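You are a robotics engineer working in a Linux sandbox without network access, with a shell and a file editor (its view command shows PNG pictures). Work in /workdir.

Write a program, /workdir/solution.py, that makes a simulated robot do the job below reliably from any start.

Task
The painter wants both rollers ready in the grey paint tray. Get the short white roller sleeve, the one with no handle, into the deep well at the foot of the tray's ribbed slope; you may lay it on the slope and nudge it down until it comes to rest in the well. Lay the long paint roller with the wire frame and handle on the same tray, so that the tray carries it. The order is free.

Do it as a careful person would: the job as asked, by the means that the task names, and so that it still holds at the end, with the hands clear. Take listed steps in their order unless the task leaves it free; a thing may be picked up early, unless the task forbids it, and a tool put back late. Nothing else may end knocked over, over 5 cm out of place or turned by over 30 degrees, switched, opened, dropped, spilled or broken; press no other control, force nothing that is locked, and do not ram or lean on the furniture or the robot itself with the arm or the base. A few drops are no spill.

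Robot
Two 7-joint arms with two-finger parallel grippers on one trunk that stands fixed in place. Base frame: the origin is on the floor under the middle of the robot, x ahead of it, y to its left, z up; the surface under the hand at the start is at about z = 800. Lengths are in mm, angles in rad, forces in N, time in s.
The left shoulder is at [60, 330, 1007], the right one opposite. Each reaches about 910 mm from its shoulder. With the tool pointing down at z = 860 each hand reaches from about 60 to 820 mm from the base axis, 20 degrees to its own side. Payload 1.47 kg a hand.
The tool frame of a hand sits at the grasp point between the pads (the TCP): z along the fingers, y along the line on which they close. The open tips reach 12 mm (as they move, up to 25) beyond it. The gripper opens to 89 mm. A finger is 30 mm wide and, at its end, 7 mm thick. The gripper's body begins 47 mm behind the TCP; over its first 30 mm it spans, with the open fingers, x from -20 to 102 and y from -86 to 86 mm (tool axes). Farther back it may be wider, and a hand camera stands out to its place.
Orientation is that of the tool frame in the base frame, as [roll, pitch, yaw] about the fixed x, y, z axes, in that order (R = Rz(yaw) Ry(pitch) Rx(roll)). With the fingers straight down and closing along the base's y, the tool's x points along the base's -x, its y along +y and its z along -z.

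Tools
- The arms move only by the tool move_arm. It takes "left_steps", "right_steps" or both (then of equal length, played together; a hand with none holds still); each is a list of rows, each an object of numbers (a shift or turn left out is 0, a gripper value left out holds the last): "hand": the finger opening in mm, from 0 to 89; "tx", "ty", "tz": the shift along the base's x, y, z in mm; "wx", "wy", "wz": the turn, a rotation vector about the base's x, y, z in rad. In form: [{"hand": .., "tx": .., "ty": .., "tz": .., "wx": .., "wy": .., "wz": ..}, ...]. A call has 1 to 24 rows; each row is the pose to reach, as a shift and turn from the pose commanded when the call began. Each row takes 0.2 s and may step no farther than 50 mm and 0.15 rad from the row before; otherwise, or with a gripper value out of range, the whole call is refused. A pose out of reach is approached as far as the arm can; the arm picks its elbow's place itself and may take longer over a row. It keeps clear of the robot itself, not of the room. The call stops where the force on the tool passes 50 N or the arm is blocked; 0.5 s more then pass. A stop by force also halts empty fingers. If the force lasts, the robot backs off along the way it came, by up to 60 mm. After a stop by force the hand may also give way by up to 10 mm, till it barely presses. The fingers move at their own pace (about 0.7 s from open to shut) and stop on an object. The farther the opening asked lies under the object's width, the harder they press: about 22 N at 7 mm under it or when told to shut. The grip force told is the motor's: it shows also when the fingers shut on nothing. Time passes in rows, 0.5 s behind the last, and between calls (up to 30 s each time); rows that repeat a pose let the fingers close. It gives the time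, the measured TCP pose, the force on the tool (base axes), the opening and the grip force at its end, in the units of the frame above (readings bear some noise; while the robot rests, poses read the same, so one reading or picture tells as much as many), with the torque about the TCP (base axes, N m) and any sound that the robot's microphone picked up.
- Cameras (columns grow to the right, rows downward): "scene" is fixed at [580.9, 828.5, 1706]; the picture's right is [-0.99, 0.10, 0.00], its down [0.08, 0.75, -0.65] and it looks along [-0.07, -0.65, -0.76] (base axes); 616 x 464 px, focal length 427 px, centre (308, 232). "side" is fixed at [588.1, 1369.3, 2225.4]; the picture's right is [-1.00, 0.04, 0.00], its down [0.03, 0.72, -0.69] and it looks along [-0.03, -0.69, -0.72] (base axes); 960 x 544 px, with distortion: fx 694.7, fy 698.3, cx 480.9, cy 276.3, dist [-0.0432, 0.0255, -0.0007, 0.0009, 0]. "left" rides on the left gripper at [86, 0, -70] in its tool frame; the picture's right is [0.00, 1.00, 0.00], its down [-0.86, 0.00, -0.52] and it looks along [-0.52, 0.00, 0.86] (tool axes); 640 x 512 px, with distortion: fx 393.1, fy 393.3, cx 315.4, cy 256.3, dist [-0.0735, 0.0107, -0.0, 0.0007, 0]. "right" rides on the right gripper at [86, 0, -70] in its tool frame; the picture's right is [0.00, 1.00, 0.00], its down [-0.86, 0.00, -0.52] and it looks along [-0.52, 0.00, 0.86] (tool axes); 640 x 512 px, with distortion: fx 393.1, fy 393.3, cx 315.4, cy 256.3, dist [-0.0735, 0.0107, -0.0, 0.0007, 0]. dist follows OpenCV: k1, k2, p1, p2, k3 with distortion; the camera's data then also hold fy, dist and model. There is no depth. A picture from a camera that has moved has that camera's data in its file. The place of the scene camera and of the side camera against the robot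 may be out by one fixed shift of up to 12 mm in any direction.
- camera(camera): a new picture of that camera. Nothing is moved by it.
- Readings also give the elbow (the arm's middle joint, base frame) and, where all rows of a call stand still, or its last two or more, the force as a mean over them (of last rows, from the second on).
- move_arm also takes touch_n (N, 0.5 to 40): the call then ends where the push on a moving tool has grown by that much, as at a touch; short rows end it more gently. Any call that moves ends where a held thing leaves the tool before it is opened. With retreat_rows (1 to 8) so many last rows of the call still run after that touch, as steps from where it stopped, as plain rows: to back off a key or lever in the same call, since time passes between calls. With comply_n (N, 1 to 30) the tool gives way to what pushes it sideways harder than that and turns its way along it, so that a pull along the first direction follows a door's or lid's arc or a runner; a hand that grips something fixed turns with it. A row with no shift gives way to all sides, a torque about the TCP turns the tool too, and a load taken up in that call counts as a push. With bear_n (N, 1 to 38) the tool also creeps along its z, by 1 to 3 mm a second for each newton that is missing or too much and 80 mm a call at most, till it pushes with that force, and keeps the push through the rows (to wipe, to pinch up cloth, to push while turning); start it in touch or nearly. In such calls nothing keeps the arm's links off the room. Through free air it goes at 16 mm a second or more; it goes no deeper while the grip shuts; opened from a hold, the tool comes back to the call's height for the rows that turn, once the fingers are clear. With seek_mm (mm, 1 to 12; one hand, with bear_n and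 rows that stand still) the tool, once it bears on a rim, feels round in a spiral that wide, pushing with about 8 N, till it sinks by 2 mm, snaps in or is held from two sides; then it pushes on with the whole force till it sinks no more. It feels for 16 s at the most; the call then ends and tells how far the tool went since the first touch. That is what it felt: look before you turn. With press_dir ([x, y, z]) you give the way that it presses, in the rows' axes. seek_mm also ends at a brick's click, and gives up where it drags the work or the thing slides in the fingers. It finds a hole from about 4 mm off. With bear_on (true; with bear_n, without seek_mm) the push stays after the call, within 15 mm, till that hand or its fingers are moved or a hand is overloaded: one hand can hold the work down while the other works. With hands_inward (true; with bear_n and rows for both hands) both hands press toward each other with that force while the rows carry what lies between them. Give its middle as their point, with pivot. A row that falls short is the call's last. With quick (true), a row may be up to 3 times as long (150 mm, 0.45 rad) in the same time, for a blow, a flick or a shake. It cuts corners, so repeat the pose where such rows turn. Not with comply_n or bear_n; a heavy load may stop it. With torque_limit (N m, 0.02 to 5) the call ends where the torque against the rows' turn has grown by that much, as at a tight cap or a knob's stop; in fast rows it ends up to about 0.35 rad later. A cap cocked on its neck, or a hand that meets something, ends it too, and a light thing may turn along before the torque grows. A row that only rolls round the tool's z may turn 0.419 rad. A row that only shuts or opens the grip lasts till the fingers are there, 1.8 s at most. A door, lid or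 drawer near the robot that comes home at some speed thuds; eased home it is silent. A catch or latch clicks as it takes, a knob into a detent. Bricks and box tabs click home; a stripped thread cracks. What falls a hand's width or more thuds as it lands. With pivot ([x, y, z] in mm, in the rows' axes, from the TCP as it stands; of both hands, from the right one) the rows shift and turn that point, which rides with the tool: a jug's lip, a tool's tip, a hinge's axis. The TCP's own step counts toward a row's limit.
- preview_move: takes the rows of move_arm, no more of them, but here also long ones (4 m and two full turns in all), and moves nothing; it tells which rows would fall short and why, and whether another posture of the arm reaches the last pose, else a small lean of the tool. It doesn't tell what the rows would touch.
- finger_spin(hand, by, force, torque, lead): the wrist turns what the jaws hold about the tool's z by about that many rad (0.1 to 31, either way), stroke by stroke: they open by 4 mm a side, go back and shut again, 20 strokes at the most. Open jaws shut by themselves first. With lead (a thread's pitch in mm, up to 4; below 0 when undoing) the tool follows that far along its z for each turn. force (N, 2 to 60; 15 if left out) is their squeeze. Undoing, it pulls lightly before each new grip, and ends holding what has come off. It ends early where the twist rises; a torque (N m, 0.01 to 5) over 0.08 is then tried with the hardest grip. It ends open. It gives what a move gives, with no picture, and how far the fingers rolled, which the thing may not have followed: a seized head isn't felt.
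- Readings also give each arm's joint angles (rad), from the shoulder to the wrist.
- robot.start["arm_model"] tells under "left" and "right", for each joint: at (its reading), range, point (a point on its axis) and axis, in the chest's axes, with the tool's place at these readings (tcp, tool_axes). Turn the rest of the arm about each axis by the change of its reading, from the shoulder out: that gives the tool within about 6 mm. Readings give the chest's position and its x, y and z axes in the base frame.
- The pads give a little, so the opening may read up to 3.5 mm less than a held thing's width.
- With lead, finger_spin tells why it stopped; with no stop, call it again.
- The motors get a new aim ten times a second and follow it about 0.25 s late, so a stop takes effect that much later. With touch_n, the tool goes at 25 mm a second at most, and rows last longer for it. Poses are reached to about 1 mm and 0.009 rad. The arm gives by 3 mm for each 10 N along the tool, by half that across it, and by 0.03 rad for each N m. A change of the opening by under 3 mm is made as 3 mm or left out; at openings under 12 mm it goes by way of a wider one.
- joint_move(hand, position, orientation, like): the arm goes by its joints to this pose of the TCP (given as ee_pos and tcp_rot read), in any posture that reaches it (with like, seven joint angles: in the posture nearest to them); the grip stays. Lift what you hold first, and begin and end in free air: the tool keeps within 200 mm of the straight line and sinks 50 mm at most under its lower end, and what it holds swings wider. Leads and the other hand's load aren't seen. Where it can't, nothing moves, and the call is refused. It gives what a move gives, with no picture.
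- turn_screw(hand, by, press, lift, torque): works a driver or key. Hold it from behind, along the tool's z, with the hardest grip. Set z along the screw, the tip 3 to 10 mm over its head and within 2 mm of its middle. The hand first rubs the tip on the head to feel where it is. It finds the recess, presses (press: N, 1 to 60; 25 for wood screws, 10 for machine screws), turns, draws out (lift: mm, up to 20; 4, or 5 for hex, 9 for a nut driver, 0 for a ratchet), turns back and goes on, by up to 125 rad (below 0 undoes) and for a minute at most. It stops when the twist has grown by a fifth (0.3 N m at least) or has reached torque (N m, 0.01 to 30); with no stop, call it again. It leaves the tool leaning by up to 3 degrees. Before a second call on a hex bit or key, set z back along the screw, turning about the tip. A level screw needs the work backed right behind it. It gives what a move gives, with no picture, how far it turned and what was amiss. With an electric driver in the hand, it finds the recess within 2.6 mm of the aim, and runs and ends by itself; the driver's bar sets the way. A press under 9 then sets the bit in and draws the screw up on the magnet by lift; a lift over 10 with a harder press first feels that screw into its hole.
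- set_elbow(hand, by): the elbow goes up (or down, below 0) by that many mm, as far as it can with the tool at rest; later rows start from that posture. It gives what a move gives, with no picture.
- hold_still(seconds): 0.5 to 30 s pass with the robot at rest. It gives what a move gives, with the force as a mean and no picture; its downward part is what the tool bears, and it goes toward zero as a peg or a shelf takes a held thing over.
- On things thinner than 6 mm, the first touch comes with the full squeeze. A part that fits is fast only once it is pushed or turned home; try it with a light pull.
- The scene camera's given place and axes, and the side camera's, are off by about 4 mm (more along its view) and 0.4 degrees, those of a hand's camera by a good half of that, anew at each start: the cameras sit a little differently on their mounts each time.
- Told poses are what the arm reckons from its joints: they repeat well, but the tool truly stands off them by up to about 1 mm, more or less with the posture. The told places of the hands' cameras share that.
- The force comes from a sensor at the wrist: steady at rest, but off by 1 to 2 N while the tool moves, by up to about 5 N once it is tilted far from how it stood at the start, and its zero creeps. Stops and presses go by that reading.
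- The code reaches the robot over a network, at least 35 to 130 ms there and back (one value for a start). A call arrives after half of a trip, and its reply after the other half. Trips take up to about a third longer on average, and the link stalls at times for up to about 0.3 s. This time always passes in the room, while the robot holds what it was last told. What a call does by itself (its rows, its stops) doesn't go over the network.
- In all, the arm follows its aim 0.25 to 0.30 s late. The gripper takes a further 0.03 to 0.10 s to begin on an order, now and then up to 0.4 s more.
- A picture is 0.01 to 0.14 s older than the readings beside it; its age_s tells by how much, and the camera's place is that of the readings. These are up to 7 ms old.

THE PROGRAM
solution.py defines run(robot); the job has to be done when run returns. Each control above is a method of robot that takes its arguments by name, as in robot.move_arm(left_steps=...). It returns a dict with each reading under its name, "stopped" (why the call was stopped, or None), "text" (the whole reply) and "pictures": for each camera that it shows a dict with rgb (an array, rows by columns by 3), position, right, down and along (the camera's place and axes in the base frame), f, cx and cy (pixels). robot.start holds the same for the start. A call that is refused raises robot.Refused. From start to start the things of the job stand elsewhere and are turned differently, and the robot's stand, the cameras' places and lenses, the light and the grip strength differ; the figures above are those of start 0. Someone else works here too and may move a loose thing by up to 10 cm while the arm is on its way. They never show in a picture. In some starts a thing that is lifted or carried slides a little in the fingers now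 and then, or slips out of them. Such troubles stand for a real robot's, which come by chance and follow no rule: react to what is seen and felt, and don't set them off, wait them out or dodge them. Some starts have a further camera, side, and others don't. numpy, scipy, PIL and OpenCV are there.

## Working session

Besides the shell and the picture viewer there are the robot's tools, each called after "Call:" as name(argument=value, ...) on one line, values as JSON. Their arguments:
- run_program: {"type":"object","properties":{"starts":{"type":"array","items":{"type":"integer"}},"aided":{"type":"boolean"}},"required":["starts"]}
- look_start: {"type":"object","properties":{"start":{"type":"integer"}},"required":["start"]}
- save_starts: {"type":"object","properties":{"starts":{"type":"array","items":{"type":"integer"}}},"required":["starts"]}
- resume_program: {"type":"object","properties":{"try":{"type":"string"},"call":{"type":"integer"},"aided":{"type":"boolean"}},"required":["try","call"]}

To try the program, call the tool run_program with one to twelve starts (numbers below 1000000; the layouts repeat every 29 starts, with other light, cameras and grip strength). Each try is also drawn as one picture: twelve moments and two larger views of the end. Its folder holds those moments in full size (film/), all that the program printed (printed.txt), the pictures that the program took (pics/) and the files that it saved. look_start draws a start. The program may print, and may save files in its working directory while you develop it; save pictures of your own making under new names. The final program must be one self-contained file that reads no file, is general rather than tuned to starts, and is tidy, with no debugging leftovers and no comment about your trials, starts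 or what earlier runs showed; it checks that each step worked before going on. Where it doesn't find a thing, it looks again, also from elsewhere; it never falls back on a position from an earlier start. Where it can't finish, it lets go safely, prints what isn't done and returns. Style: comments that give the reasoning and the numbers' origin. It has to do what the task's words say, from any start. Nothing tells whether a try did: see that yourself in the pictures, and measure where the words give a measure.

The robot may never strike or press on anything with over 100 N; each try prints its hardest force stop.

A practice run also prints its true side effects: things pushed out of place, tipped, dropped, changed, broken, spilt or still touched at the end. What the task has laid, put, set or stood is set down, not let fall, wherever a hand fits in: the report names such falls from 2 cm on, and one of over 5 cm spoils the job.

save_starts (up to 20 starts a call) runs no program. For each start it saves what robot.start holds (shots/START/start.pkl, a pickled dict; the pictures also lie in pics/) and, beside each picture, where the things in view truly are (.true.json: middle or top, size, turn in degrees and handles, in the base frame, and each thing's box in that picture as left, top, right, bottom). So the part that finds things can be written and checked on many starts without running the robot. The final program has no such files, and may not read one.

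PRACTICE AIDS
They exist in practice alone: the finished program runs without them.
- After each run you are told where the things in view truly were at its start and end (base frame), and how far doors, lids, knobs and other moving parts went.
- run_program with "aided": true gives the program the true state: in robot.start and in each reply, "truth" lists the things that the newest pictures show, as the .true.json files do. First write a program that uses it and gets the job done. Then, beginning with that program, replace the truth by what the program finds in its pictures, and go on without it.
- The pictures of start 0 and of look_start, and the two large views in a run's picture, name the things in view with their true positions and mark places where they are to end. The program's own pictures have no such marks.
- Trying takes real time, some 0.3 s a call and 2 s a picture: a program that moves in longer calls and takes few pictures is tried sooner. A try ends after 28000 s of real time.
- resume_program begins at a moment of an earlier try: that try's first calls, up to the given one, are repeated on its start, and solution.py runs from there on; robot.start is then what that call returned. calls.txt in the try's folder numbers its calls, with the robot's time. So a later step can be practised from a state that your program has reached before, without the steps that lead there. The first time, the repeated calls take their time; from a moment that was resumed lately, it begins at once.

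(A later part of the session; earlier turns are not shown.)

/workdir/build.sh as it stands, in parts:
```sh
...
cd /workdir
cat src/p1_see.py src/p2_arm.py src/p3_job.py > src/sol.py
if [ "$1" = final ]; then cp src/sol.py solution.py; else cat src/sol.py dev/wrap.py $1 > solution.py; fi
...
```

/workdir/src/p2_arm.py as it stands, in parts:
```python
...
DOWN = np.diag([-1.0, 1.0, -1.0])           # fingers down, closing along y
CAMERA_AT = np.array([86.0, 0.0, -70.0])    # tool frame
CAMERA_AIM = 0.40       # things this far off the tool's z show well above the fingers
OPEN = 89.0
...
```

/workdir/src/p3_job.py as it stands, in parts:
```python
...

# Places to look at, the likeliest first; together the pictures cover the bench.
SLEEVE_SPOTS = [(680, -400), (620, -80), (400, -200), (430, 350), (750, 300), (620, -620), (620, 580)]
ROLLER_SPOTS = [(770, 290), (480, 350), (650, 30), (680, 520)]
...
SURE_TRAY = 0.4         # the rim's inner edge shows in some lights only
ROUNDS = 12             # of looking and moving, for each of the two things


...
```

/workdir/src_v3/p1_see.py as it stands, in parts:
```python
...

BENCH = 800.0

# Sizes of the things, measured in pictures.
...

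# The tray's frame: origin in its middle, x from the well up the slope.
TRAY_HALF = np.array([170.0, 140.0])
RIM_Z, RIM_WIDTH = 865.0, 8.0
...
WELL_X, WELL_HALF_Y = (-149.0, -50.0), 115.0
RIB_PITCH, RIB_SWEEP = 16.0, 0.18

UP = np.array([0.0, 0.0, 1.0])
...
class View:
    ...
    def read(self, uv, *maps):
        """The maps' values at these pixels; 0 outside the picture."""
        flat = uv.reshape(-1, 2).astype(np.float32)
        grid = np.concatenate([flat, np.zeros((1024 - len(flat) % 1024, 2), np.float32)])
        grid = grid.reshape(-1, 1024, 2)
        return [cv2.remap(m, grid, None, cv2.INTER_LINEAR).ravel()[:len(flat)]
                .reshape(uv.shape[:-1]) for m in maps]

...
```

```bash
cd /workdir && python3 - <<'E'
def edit(p,pairs):
    s=open(p).read()
    for a,b in pairs:
        assert s.count(a)==1,(a,s.count(a)); s=s.replace(a,b)
    open(p,'w').write(s)
edit('src/p1_see.py',[
("BENCH = 800.0\n","BENCH = 800.0       # height of its top, as the robot's description gives it\n"),
("# The tray's frame: origin in its middle, x from the well up the slope.\n",
 "# The tray, measured likewise. Its frame: origin in its middle, x from the well up the slope.\n"),
("RIB_PITCH, RIB_SWEEP = 16.0, 0.18\n","RIB_PITCH, RIB_SWEEP = 16.0, 0.18       # the ribs are chevrons; the sweep is their slant\n"),
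])
edit('src/p2_arm.py',[
("CAMERA_AT = np.array([86.0, 0.0, -70.0])    # tool frame\n","CAMERA_AT = np.array([86.0, 0.0, -70.0])    # tool frame, from the robot's description\n"),
])
edit('src/p3_job.py',[
("ROUNDS = 12             # of looking and moving, for each of the two things\n",
 "ROUNDS = 12             # of looking and moving, for each thing; every slip or miss costs one\n"),
("# Places to look at, the likeliest first; together the pictures cover the bench.\n",
 "# Places to look at; together the pictures cover the part of the bench that the hands reach.\n"),
])
E
./build.sh final; awk 'length>110{print FILENAME": "FNR": "length}' solution.py; grep -nE "open\(|pickle|truth|DROP|_ST|time" solution.py; grep -niE "\btrial|\bstart [0-9]|earlier run|debug" solution.py; sed -n 1,40p solution.py; md5sum solution.py; cp solution.py final_candidate.py
```

```text
"""Put the short roller sleeve into the paint tray's well and lay the long roller on the tray.

The sleeve stands beyond the left arm's reach and the well may lie beyond the right arm's, so
the right hand lifts the sleeve and hands it over; the left hand lays it on the well's floor.
The left hand then lays the long roller's head on the ribbed slope, its handle on the rim.
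Things are found by fitting their outlines to the hand cameras' pictures. Every step is checked
by sight or touch, and after a miss or a slip the thing is looked for anew.

Lengths are in mm and angles in rad, in the base frame unless a name says otherwise.
"""
from collections import namedtuple
from itertools import product

import cv2
import numpy as np
from scipy.spatial.transform import Rotation

BENCH = 800.0       # height of its top, as the robot's description gives it

# Sizes of the things, measured in pictures.
Size = namedtuple("Size", "radius length rounding")
SLEEVE = Size(20.0, 100.0, 7.0)
HEAD = Size(29.0, 234.0, 5.0)
GRIP = Size(16.0, 80.0, 0.0)    # the black part of the long roller's handle
GRIP_AT = 215.0                 # from the head's axis to the middle of that part
COLLAR_AT = 160.0               # ... to the yellow collar in front of it
WIRE_AT = 101.0                 # ... to the straight wire, a finger clear of its bend
HANDLE_END = 272.0              # ... to the handle's end

# The tray, measured likewise. Its frame: origin in its middle, x from the well up the slope.
TRAY_HALF = np.array([170.0, 140.0])
RIM_Z, RIM_WIDTH = 865.0, 8.0
WELL_Z = 804.0
WELL_X, WELL_HALF_Y = (-149.0, -50.0), 115.0
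RIB_PITCH, RIB_SWEEP = 16.0, 0.18       # the ribs are chevrons; the sweep is their slant

UP = np.array([0.0, 0.0, 1.0])
Pose = namedtuple("Pose", "p R")
Cylinder = namedtuple("Cylinder", "centre axis")
Roller = namedtuple("Roller", "centre axis out shift")   # out: toward the handle, which is
1e4089a5141a85e8c3b74e252b655d7b  solution.py
```

Call:
run_program(starts=[1024,1025,1026,1027,1028,2001,2002,2003,2004,2005,2006,2007])

```text
start 1024: the program ran to its end; ended at 191 s after 122 calls; force stops 0; side effects: none; picture: runs/019_start1024/film.png
truly, at the start (base frame, mm): roller sleeve middle [630.0, -448.0, 850.0], turned -11.0 degrees; paint tray top [406.0, 163.0, 804.0], turned 87.0 degrees; paint roller middle [758.0, 224.0, 829.0], turned -174.0 degrees; paint tray middle [412.0, 268.0, 832.0], turned 87.0 degrees; paint brush middle [388.0, -82.0, 806.0], turned -85.0 degrees; dusting brush middle [388.0, -160.0, 806.0], turned -94.0 degrees; primer pot middle [590.0, 9.0, 840.0], turned -90.0 degrees; shelf board middle [490.0, -301.0, 809.0], turned -88.0 degrees; battery pack middle [430.0, -480.0, 926.0], turned -82.0 degrees
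truly, at the end (base frame, mm): roller sleeve middle [360.0, 173.0, 824.0], turned 88.0 degrees; paint tray top [408.0, 162.0, 804.0], turned 87.0 degrees; paint roller middle [414.0, 217.0, 882.0], turned 86.0 degrees; paint tray middle [413.0, 267.0, 833.0], turned 87.0 degrees; battery pack middle [430.0, -480.0, 926.0], turned -82.0 degrees; palm sander middle [430.0, -480.0, 851.0], turned -82.0 degrees; shelf board middle [490.0, -301.0, 809.0], turned -88.0 degrees; dusting brush middle [388.0, -160.0, 806.0], turned -94.0 degrees; paint can middle [580.0, 640.0, 864.0], turned -90.0 degrees; paint brush middle [388.0, -82.0, 806.0], turned -85.0 degrees; sealant gun middle [435.0, -708.0, 817.0], turned 90.0 degrees
truly, parts that move: sander switch turns from -9 (shut) to 9 (open) degrees: -9 at the start, -9 to -9 on the way, -9 at the end; palm sander pack lock turns from 0 (shut) to 90 (open) degrees: 0 at the start, 0 to 0 on the way, 0 at the end; sealant gun trigger turns from 0 (shut) to 20 (open) degrees: -0 at the start, -0 to -0 on the way, -0 at the end
the thing isn't where it was seen
Both rollers are seen in their places.

start 1025: the program ran to its end; ended at 160 s after 100 calls; force stops 0; side effects: none; picture: runs/019_start1025/film.png
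truly, at the start (base frame, mm): roller sleeve middle [642.0, -325.0, 850.0], turned -94.0 degrees; paint tray top [351.0, 446.0, 804.0], turned -88.0 degrees; paint roller middle [803.0, 290.0, 829.0], turned -163.0 degrees; paint tray middle [355.0, 341.0, 832.0], turned -88.0 degrees; dusting brush middle [359.0, -79.0, 806.0], turned -94.0 degrees; paint brush middle [359.0, -1.0, 806.0], turned -85.0 degrees; shelf board middle [461.0, -220.0, 809.0], turned -88.0 degrees; primer pot middle [561.0, 90.0, 840.0], turned -90.0 degrees; battery pack middle [430.0, -430.0, 926.0], turned -82.0 degrees
truly, at the end (base frame, mm): roller sleeve middle [303.0, 440.0, 824.0], turned -87.0 degrees; paint tray top [351.0, 446.0, 804.0], turned -88.0 degrees; paint roller middle [349.0, 392.0, 882.0], turned -88.0 degrees; paint tray middle [355.0, 341.0, 833.0], turned -88.0 degrees; battery pack middle [430.0, -430.0, 926.0], turned -82.0 degrees; palm sander middle [430.0, -430.0, 851.0], turned -82.0 degrees; shelf board middle [461.0, -220.0, 809.0], turned -88.0 degrees; sealant gun middle [435.0, -658.0, 817.0], turned 90.0 degrees; primer pot middle [561.0, 90.0, 840.0], turned -90.0 degrees; dusting brush middle [359.0, -79.0, 806.0], turned -94.0 degrees
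truly, parts that move: sander switch turns from -9 (shut) to 9 (open) degrees: -9 at the start, -9 to -9 on the way, -9 at the end; palm sander pack lock turns from 0 (shut) to 90 (open) degrees: 0 at the start, 0 to 0 on the way, 0 at the end
Both rollers are seen in their places.

start 1026: the program ran to its end; ended at 214 s after 118 calls; force stops 0; side effects: none; picture: runs/019_start1026/film.png
truly, at the start (base frame, mm): roller sleeve middle [719.0, -323.0, 850.0], turned 83.0 degrees; paint tray top [537.0, 372.0, 804.0], turned 177.0 degrees; paint roller middle [785.0, 384.0, 829.0], turned -77.0 degrees; paint tray middle [432.0, 377.0, 832.0], turned 177.0 degrees; dusting brush middle [388.0, -15.0, 806.0], turned -94.0 degrees; paint brush middle [388.0, 63.0, 806.0], turned -85.0 degrees; shelf board middle [490.0, -156.0, 809.0], turned -88.0 degrees; primer pot middle [590.0, 154.0, 840.0], turned -90.0 degrees; battery pack middle [430.0, -430.0, 926.0], turned -82.0 degrees; palm sander middle [430.0, -430.0, 851.0], turned -82.0 degrees
truly, at the end (base frame, mm): roller sleeve middle [532.0, 330.0, 824.0], turned 178.0 degrees; paint tray top [538.0, 372.0, 804.0], turned 177.0 degrees; paint roller middle [484.0, 380.0, 882.0], turned 177.0 degrees; paint tray middle [432.0, 377.0, 832.0], turned 177.0 degrees; battery pack middle [430.0, -430.0, 926.0], turned -82.0 degrees; palm sander pack lock middle [438.0, -483.0, 894.0], turned to 0.0 degrees (shut 0.0, open 90.0); palm sander middle [430.0, -430.0, 851.0], turned -82.0 degrees; shelf board middle [490.0, -156.0, 809.0], turned -88.0 degrees; sealant gun middle [435.0, -658.0, 817.0], turned 90.0 degrees; primer pot middle [590.0, 154.0, 840.0], turned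 -90.0 degrees
truly, parts that move: palm sander pack lock turns from 0 (shut) to 90 (open) degrees: 0 at the start, 0 to 0 on the way, 0 at the end; sander switch turns from -9 (shut) to 9 (open) degrees: -9 at the start, -9 to -9 on the way, -9 at the end
the thing isn't where it was seen
Both rollers are seen in their places.

start 1027: the program ran to its end; ended at 172 s after 102 calls; force stops 0; side effects: none; picture: runs/019_start1027/film.png
truly, at the start (base frame, mm): roller sleeve middle [721.0, -417.0, 850.0], turned -179.0 degrees; paint tray top [456.0, 182.0, 804.0], turned 103.0 degrees; paint roller middle [800.0, 228.0, 829.0], turned 174.0 degrees; paint tray middle [432.0, 285.0, 832.0], turned 103.0 degrees; paint brush middle [388.0, -66.0, 806.0], turned -85.0 degrees; dusting brush middle [388.0, -144.0, 806.0], turned -94.0 degrees; primer pot middle [590.0, 25.0, 840.0], turned -90.0 degrees; shelf board middle [490.0, -285.0, 809.0], turned -88.0 degrees
truly, at the end (base frame, mm): roller sleeve middle [406.0, 179.0, 824.0], turned -76.0 degrees; paint tray top [457.0, 182.0, 804.0], turned 103.0 degrees; paint roller middle [449.0, 239.0, 882.0], turned 103.0 degrees; paint tray middle [433.0, 285.0, 832.0], turned 103.0 degrees; battery pack middle [430.0, -530.0, 926.0], turned -82.0 degrees; palm sander pack lock middle [438.0, -583.0, 894.0], turned to 0.0 degrees (shut 0.0, open 90.0); palm sander middle [430.0, -530.0, 851.0], turned -82.0 degrees; shelf board middle [490.0, -285.0, 809.0], turned -88.0 degrees; dusting brush middle [388.0, -144.0, 806.0], turned -94.0 degrees; paint can middle [580.0, 590.0, 864.0], turned -90.0 degrees
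truly, parts that move: palm sander pack lock turns from 0 (shut) to 90 (open) degrees: 0 at the start, 0 to 0 on the way, 0 at the end
Both rollers are seen in their places.

start 1028: the program ran to its end; ended at 169 s after 100 calls; force stops 0; side effects: none; picture: runs/019_start1028/film.png
truly, at the start (base frame, mm): roller sleeve middle [722.0, -390.0, 850.0], turned -98.0 degrees; paint tray top [349.0, 472.0, 804.0], turned -94.0 degrees; paint roller middle [795.0, 331.0, 829.0], turned -168.0 degrees; paint tray middle [342.0, 367.0, 832.0], turned -94.0 degrees; paint brush middle [388.0, -4.0, 806.0], turned -85.0 degrees; dusting brush middle [388.0, -82.0, 806.0], turned -94.0 degrees; primer pot middle [590.0, 87.0, 840.0], turned -90.0 degrees; shelf board middle [490.0, -223.0, 809.0], turned -88.0 degrees; paint can middle [580.0, 640.0, 864.0], turned -90.0 degrees
truly, at the end (base frame, mm): roller sleeve middle [302.0, 462.0, 824.0], turned -93.0 degrees; paint tray top [351.0, 473.0, 804.0], turned -94.0 degrees; paint roller middle [340.0, 418.0, 882.0], turned -94.0 degrees; paint tray middle [344.0, 367.0, 833.0], turned -94.0 degrees; battery pack middle [430.0, -480.0, 926.0], turned -82.0 degrees; palm sander middle [430.0, -480.0, 851.0], turned -82.0 degrees; shelf board middle [490.0, -223.0, 809.0], turned -88.0 degrees; paint can middle [580.0, 640.0, 864.0], turned -90.0 degrees; dusting brush middle [388.0, -82.0, 806.0], turned -94.0 degrees; sealant gun middle [435.0, -708.0, 817.0], turned 90.0 degrees
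truly, parts that move: sander switch turns from -9 (shut) to 9 (open) degrees: -9 at the start, -9 to -9 on the way, -9 at the end; palm sander pack lock turns from 0 (shut) to 90 (open) degrees: 0 at the start, 0 to 0 on the way, 0 at the end
Both rollers are seen in their places.

start 2001: the program ran to its end; ended at 178 s after 115 calls; force stops 0; side effects: none; picture: runs/019_start2001/film.png
truly, at the start (base frame, mm): roller sleeve middle [638.0, -399.0, 850.0], turned -119.0 degrees; paint tray top [457.0, 307.0, 804.0], turned 98.0 degrees; paint roller middle [793.0, 304.0, 829.0], turned -1.0 degrees; paint tray middle [443.0, 411.0, 832.0], turned 98.0 degrees; primer pot middle [590.0, 49.0, 840.0], turned -90.0 degrees; paint brush middle [388.0, -42.0, 806.0], turned -85.0 degrees; dusting brush middle [388.0, -120.0, 806.0], turned -94.0 degrees; shelf board middle [490.0, -261.0, 809.0], turned -88.0 degrees; tester pot middle [850.0, -66.0, 828.0], turned -98.0 degrees; tester pot middle [850.0, 9.0, 828.0], turned -94.0 degrees; battery pack middle [430.0, -430.0, 926.0], turned -82.0 degrees; tester pot middle [850.0, -141.0, 828.0], turned -84.0 degrees; palm sander middle [430.0, -430.0, 851.0], turned -82.0 degrees; tester pot middle [850.0, -216.0, 828.0], turned -105.0 degrees
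truly, at the end (base frame, mm): roller sleeve middle [415.0, 311.0, 824.0], turned 98.0 degrees; paint tray top [458.0, 307.0, 804.0], turned 98.0 degrees; paint roller middle [448.0, 377.0, 880.0], turned 98.0 degrees; paint tray middle [444.0, 411.0, 832.0], turned 98.0 degrees; battery pack middle [430.0, -430.0, 926.0], turned -82.0 degrees; palm sander middle [430.0, -430.0, 851.0], turned -82.0 degrees; shelf board middle [490.0, -261.0, 809.0], turned -88.0 degrees; sealant gun middle [435.0, -658.0, 817.0], turned 90.0 degrees; dusting brush middle [388.0, -120.0, 806.0], turned -94.0 degrees
truly, parts that move: sander switch turns from -9 (shut) to 9 (open) degrees: -9 at the start, -9 to -9 on the way, -9 at the end; palm sander pack lock turns from 0 (shut) to 90 (open) degrees: 0 at the start, 0 to 0 on the way, 0 at the end; sealant gun trigger turns from 0 (shut) to 20 (open) degrees: -0 at the start, -0 to -0 on the way, -0 at the end
the right hand lost what it held
Both rollers are seen in their places.

start 2002: the program ran to its end; ended at 159 s after 97 calls; force stops 0; side effects: none; picture: runs/019_start2002/film.png
truly, at the start (base frame, mm): roller sleeve middle [683.0, -295.0, 850.0], turned -13.0 degrees; paint tray top [424.0, 534.0, 804.0], turned -87.0 degrees; paint roller middle [784.0, 341.0, 829.0], turned -94.0 degrees; paint tray middle [430.0, 429.0, 832.0], turned -87.0 degrees; dusting brush middle [388.0, -20.0, 806.0], turned -94.0 degrees; paint brush middle [388.0, 58.0, 806.0], turned -85.0 degrees; primer pot middle [590.0, 149.0, 840.0], turned -90.0 degrees; shelf board middle [490.0, -161.0, 809.0], turned -88.0 degrees; paint can middle [580.0, 690.0, 864.0], turned -90.0 degrees; tester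 pot middle [850.0, 34.0, 828.0], turned -98.0 degrees; tester pot middle [850.0, -41.0, 828.0], turned -84.0 degrees; tester pot middle [850.0, 109.0, 828.0], turned -94.0 degrees
truly, at the end (base frame, mm): roller sleeve middle [380.0, 528.0, 824.0], turned -89.0 degrees; paint tray top [427.0, 534.0, 804.0], turned -87.0 degrees; paint roller middle [423.0, 480.0, 882.0], turned -87.0 degrees; paint tray middle [432.0, 429.0, 832.0], turned -87.0 degrees; battery pack middle [430.0, -430.0, 926.0], turned -82.0 degrees; palm sander middle [430.0, -430.0, 851.0], turned -82.0 degrees; shelf board middle [490.0, -161.0, 809.0], turned -88.0 degrees; sealant gun middle [435.0, -658.0, 817.0], turned 90.0 degrees; primer pot middle [590.0, 149.0, 840.0], turned -90.0 degrees
truly, parts that move: palm sander pack lock turns from 0 (shut) to 90 (open) degrees: 0 at the start, 0 to 0 on the way, 0 at the end; sander switch turns from -9 (shut) to 9 (open) degrees: -9 at the start, -9 to -9 on the way, -9 at the end
Both rollers are seen in their places.

start 2003: the program ran to its end; ended at 177 s after 111 calls; force stops 0; side effects: none; picture: runs/019_start2003/film.png
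truly, at the start (base frame, mm): roller sleeve middle [631.0, -385.0, 850.0], turned 80.0 degrees; paint tray top [361.0, 451.0, 804.0], turned -98.0 degrees; paint roller middle [750.0, 356.0, 829.0], turned -85.0 degrees; paint tray middle [347.0, 346.0, 832.0], turned -98.0 degrees; paint brush middle [388.0, 5.0, 806.0], turned -85.0 degrees; primer pot middle [590.0, 96.0, 840.0], turned -90.0 degrees; dusting brush middle [388.0, -73.0, 806.0], turned -94.0 degrees; shelf board middle [490.0, -214.0, 809.0], turned -88.0 degrees; paint can middle [580.0, 640.0, 864.0], turned -90.0 degrees
truly, at the end (base frame, mm): roller sleeve middle [316.0, 451.0, 824.0], turned 82.0 degrees; paint tray top [363.0, 451.0, 804.0], turned -98.0 degrees; paint roller middle [349.0, 399.0, 882.0], turned -98.0 degrees; paint tray middle [349.0, 346.0, 833.0], turned -98.0 degrees; battery pack middle [430.0, -480.0, 926.0], turned -82.0 degrees; palm sander middle [430.0, -480.0, 851.0], turned -82.0 degrees; shelf board middle [490.0, -214.0, 809.0], turned -88.0 degrees; paint can middle [580.0, 640.0, 864.0], turned -90.0 degrees; sealant gun middle [435.0, -708.0, 817.0], turned 90.0 degrees; primer pot middle [590.0, 96.0, 840.0], turned -90.0 degrees; dusting brush middle [388.0, -73.0, 806.0], turned -94.0 degrees
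truly, parts that move: sander switch turns from -9 (shut) to 9 (open) degrees: -9 at the start, -9 to -9 on the way, -9 at the end; palm sander pack lock turns from 0 (shut) to 90 (open) degrees: 0 at the start, 0 to 0 on the way, 0 at the end
the thing isn't where it was seen
Both rollers are seen in their places.

start 2004: the program ran to its end; ended at 180 s after 113 calls; force stops 0; side effects: none; picture: runs/019_start2004/film.png
truly, at the start (base frame, mm): roller sleeve middle [717.0, -313.0, 850.0], turned -102.0 degrees; paint tray top [424.0, 540.0, 804.0], turned -87.0 degrees; paint roller middle [737.0, 438.0, 829.0], turned -90.0 degrees; paint tray middle [430.0, 435.0, 832.0], turned -87.0 degrees; dusting brush middle [388.0, -14.0, 806.0], turned -94.0 degrees; paint brush middle [388.0, 64.0, 806.0], turned -85.0 degrees; shelf board middle [490.0, -155.0, 809.0], turned -88.0 degrees; primer pot middle [590.0, 155.0, 840.0], turned -90.0 degrees; paint can middle [580.0, 690.0, 864.0], turned -90.0 degrees; battery pack middle [430.0, -430.0, 926.0], turned -82.0 degrees
truly, at the end (base frame, mm): roller sleeve middle [384.0, 536.0, 824.0], turned -87.0 degrees; paint tray top [426.0, 541.0, 804.0], turned -87.0 degrees; paint roller middle [422.0, 489.0, 882.0], turned -87.0 degrees; paint tray middle [431.0, 435.0, 833.0], turned -87.0 degrees; battery pack middle [430.0, -430.0, 926.0], turned -82.0 degrees; palm sander middle [430.0, -430.0, 851.0], turned -82.0 degrees; shelf board middle [490.0, -155.0, 809.0], turned -88.0 degrees; sealant gun middle [435.0, -658.0, 817.0], turned 90.0 degrees; primer pot middle [590.0, 155.0, 840.0], turned -90.0 degrees
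truly, parts that move: sander switch turns from -9 (shut) to 9 (open) degrees: -9 at the start, -9 to -9 on the way, -9 at the end; palm sander pack lock turns from 0 (shut) to 90 (open) degrees: 0 at the start, 0 to 0 on the way, 0 at the end
the thing isn't where it was seen
Both rollers are seen in their places.

start 2005: the program ran to its end; ended at 155 s after 98 calls; force stops 0; side effects: none; picture: runs/019_start2005/film.png
truly, at the start (base frame, mm): roller sleeve middle [642.0, -399.0, 850.0], turned -86.0 degrees; paint tray top [342.0, 456.0, 804.0], turned -85.0 degrees; paint roller middle [703.0, 334.0, 829.0], turned -94.0 degrees; paint tray middle [351.0, 351.0, 832.0], turned -85.0 degrees; primer pot middle [540.0, 40.0, 840.0], turned -90.0 degrees; paint brush middle [338.0, -51.0, 806.0], turned -85.0 degrees; dusting brush middle [338.0, -129.0, 806.0], turned -94.0 degrees; shelf board middle [440.0, -270.0, 809.0], turned -88.0 degrees
truly, at the end (base frame, mm): roller sleeve middle [302.0, 449.0, 824.0], turned -85.0 degrees; paint tray top [342.0, 456.0, 804.0], turned -85.0 degrees; paint roller middle [344.0, 404.0, 882.0], turned -86.0 degrees; paint tray middle [351.0, 351.0, 832.0], turned -85.0 degrees; battery pack middle [430.0, -480.0, 926.0], turned -82.0 degrees; palm sander pack lock middle [438.0, -533.0, 894.0], turned to 0.0 degrees (shut 0.0, open 90.0); palm sander middle [430.0, -480.0, 851.0], turned -82.0 degrees; sander switch middle [435.0, -516.0, 855.0], turned to -9.0 degrees (shut -9.0, open 9.0); shelf board middle [440.0, -270.0, 809.0], turned -88.0 degrees; dusting brush middle [338.0, -129.0, 806.0], turned -94.0 degrees; paint can middle [580.0, 640.0, 864.0], turned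 -90.0 degrees; sealant gun middle [435.0, -708.0, 817.0], turned 90.0 degrees
truly, parts that move: palm sander pack lock turns from 0 (shut) to 90 (open) degrees: 0 at the start, 0 to 0 on the way, 0 at the end; sander switch turns from -9 (shut) to 9 (open) degrees: -9 at the start, -9 to -9 on the way, -9 at the end
Both rollers are seen in their places.

start 2006: the program ran to its end; ended at 174 s after 102 calls; force stops 0; side effects: none; picture: runs/019_start2006/film.png
truly, at the start (base frame, mm): roller sleeve middle [647.0, -499.0, 850.0], turned 72.0 degrees; paint tray top [506.0, 253.0, 804.0], turned -180.0 degrees; paint roller middle [757.0, 211.0, 829.0], turned -81.0 degrees; paint tray middle [401.0, 253.0, 832.0], turned -180.0 degrees; dusting brush middle [388.0, -187.0, 806.0], turned -94.0 degrees; paint brush middle [388.0, -109.0, 806.0], turned -85.0 degrees; shelf board middle [490.0, -328.0, 809.0], turned -88.0 degrees; battery pack middle [430.0, -480.0, 926.0], turned -82.0 degrees; primer pot middle [590.0, -18.0, 840.0], turned -90.0 degrees; palm sander middle [430.0, -480.0, 851.0], turned -82.0 degrees
truly, at the end (base frame, mm): roller sleeve middle [502.0, 298.0, 824.0], turned 1.0 degrees; paint tray top [507.0, 253.0, 804.0], turned -180.0 degrees; paint roller middle [453.0, 254.0, 882.0], turned -180.0 degrees; paint tray middle [401.0, 253.0, 832.0], turned -180.0 degrees; battery pack middle [430.0, -480.0, 926.0], turned -82.0 degrees; palm sander pack lock middle [438.0, -533.0, 894.0], turned to 0.0 degrees (shut 0.0, open 90.0); palm sander middle [430.0, -480.0, 851.0], turned -82.0 degrees; shelf board middle [490.0, -328.0, 809.0], turned -88.0 degrees; dusting brush middle [388.0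, -187.0, 806.0], turned -94.0 degrees; paint brush middle [388.0, -109.0, 806.0], turned -85.0 degrees; paint can middle [580.0, 640.0, 864.0], turned -90.0 degrees; sealant gun middle [435.0, -708.0, 817.0], turned 90.0 degrees
truly, parts that move: palm sander pack lock turns from 0 (shut) to 90 (open) degrees: 0 at the start, 0 to 0 on the way, 0 at the end; sander switch turns from -9 (shut) to 9 (open) degrees: -9 at the start, -9 to -9 on the way, -9 at the end; sealant gun trigger turns from 0 (shut) to 20 (open) degrees: -0 at the start, -0 to -0 on the way, -0 at the end
Both rollers are seen in their places.

start 2007: the program ran to its end; ended at 173 s after 101 calls; force stops 0; side effects: none; picture: runs/019_start2007/film.png
truly, at the start (base frame, mm): roller sleeve middle [690.0, -487.0, 850.0], turned 73.0 degrees; paint tray top [338.0, 324.0, 804.0], turned 14.0 degrees; paint roller middle [800.0, 246.0, 829.0], turned -85.0 degrees; paint tray middle [440.0, 350.0, 832.0], turned 14.0 degrees; paint brush middle [438.0, -105.0, 806.0], turned -85.0 degrees; dusting brush middle [438.0, -183.0, 806.0], turned -94.0 degrees; primer pot middle [640.0, -14.0, 840.0], turned -90.0 degrees; shelf board middle [540.0, -324.0, 809.0], turned -88.0 degrees; battery pack middle [480.0, -480.0, 926.0], turned -82.0 degrees
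truly, at the end (base frame, mm): roller sleeve middle [326.0, 365.0, 824.0], turned 16.0 degrees; paint tray top [339.0, 324.0, 804.0], turned 14.0 degrees; paint roller middle [396.0, 330.0, 882.0], turned 15.0 degrees; paint tray middle [442.0, 350.0, 833.0], turned 14.0 degrees; battery pack middle [480.0, -480.0, 926.0], turned -82.0 degrees; palm sander pack lock middle [488.0, -533.0, 894.0], turned to 0.0 degrees (shut 0.0, open 90.0); palm sander middle [480.0, -480.0, 851.0], turned -82.0 degrees; shelf board middle [540.0, -324.0, 809.0], turned -88.0 degrees; dusting brush middle [438.0, -183.0, 806.0], turned -94.0 degrees; paint brush middle [438.0, -105.0, 806.0], turned -85.0 degrees; sealant gun middle [485.0, -708.0, 817.0], turned 90.0 degrees
truly, parts that move: palm sander pack lock turns from 0 (shut) to 90 (open) degrees: 0 at the start, 0 to 0 on the way, 0 at the end; sealant gun trigger turns from 0 (shut) to 20 (open) degrees: -0 at the start, -0 to -0 on the way, -0 at the end; sander switch turns from -9 (shut) to 9 (open) degrees: -9 at the start, -9 to -9 on the way, -9 at the end
Both rollers are seen in their places.
```

View /workdir/runs/019_start2001/film.png

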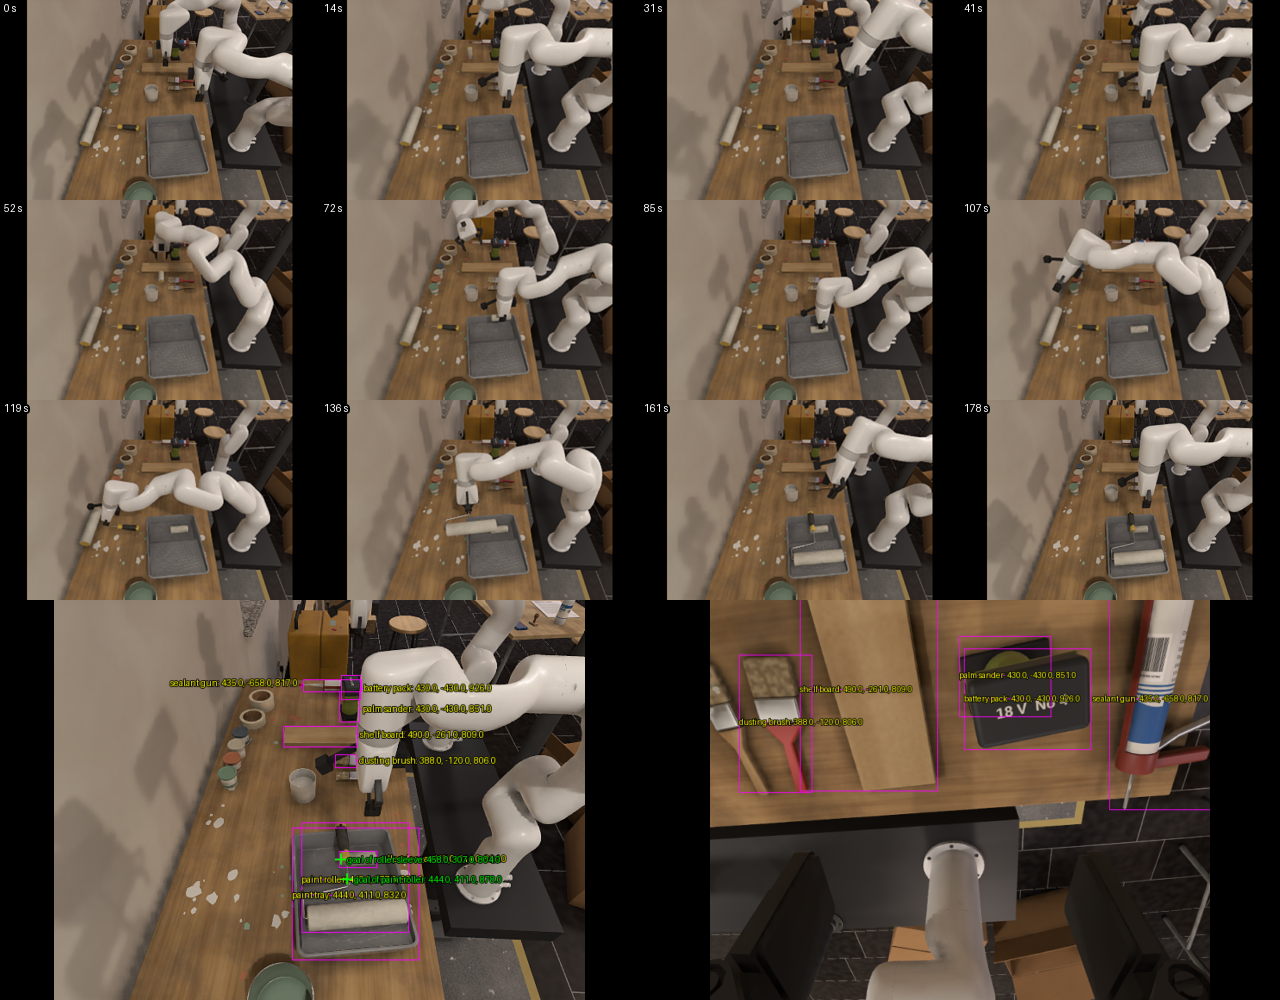

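```bash
cd /workdir && python3 - <<'E'
import cv2,glob,numpy as np
ims=[]
for d in sorted(glob.glob('runs/019_start*')):
    f=sorted(glob.glob(d+'/pics/*_left.png'))[-1]; im=np.clip(cv2.resize(cv2.imread(f),(360,288))*1.3,0,255).astype(np.uint8)
    cv2.putText(im,d[-4:],(5,20),0,0.7,(0,255,0),2); ims.append(im)
cv2.imwrite('/tmp/ends.png',np.vstack([np.hstack(ims[i:i+4]) for i in range(0,12,4)]))
E
md5sum solution.py runs/019_start2007/solution.py
```

```text
1e4089a5141a85e8c3b74e252b655d7b  solution.py
1e4089a5141a85e8c3b74e252b655d7b  runs/019_start2007/solution.py
```

View /tmp/ends.png

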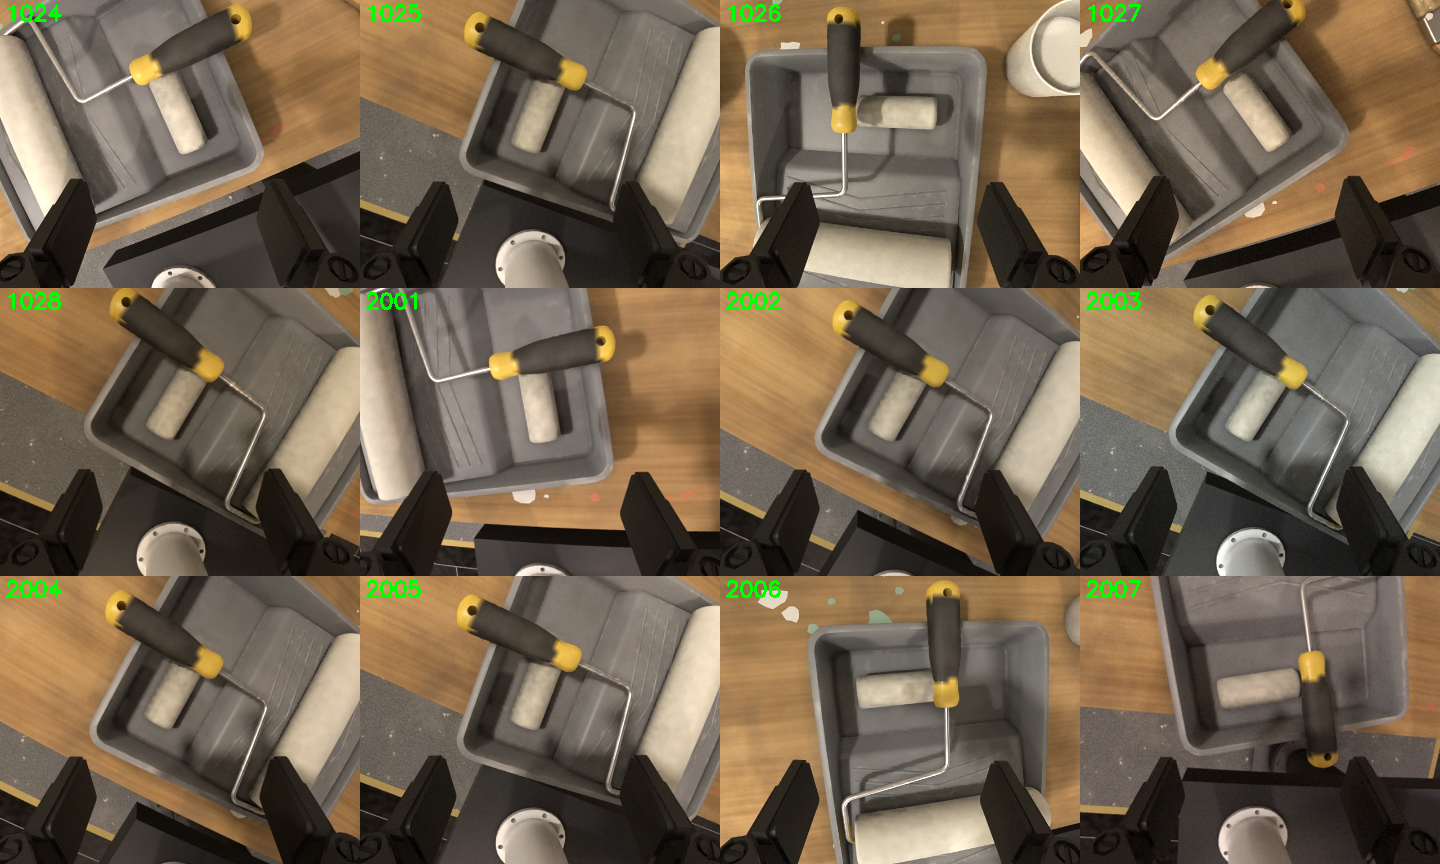

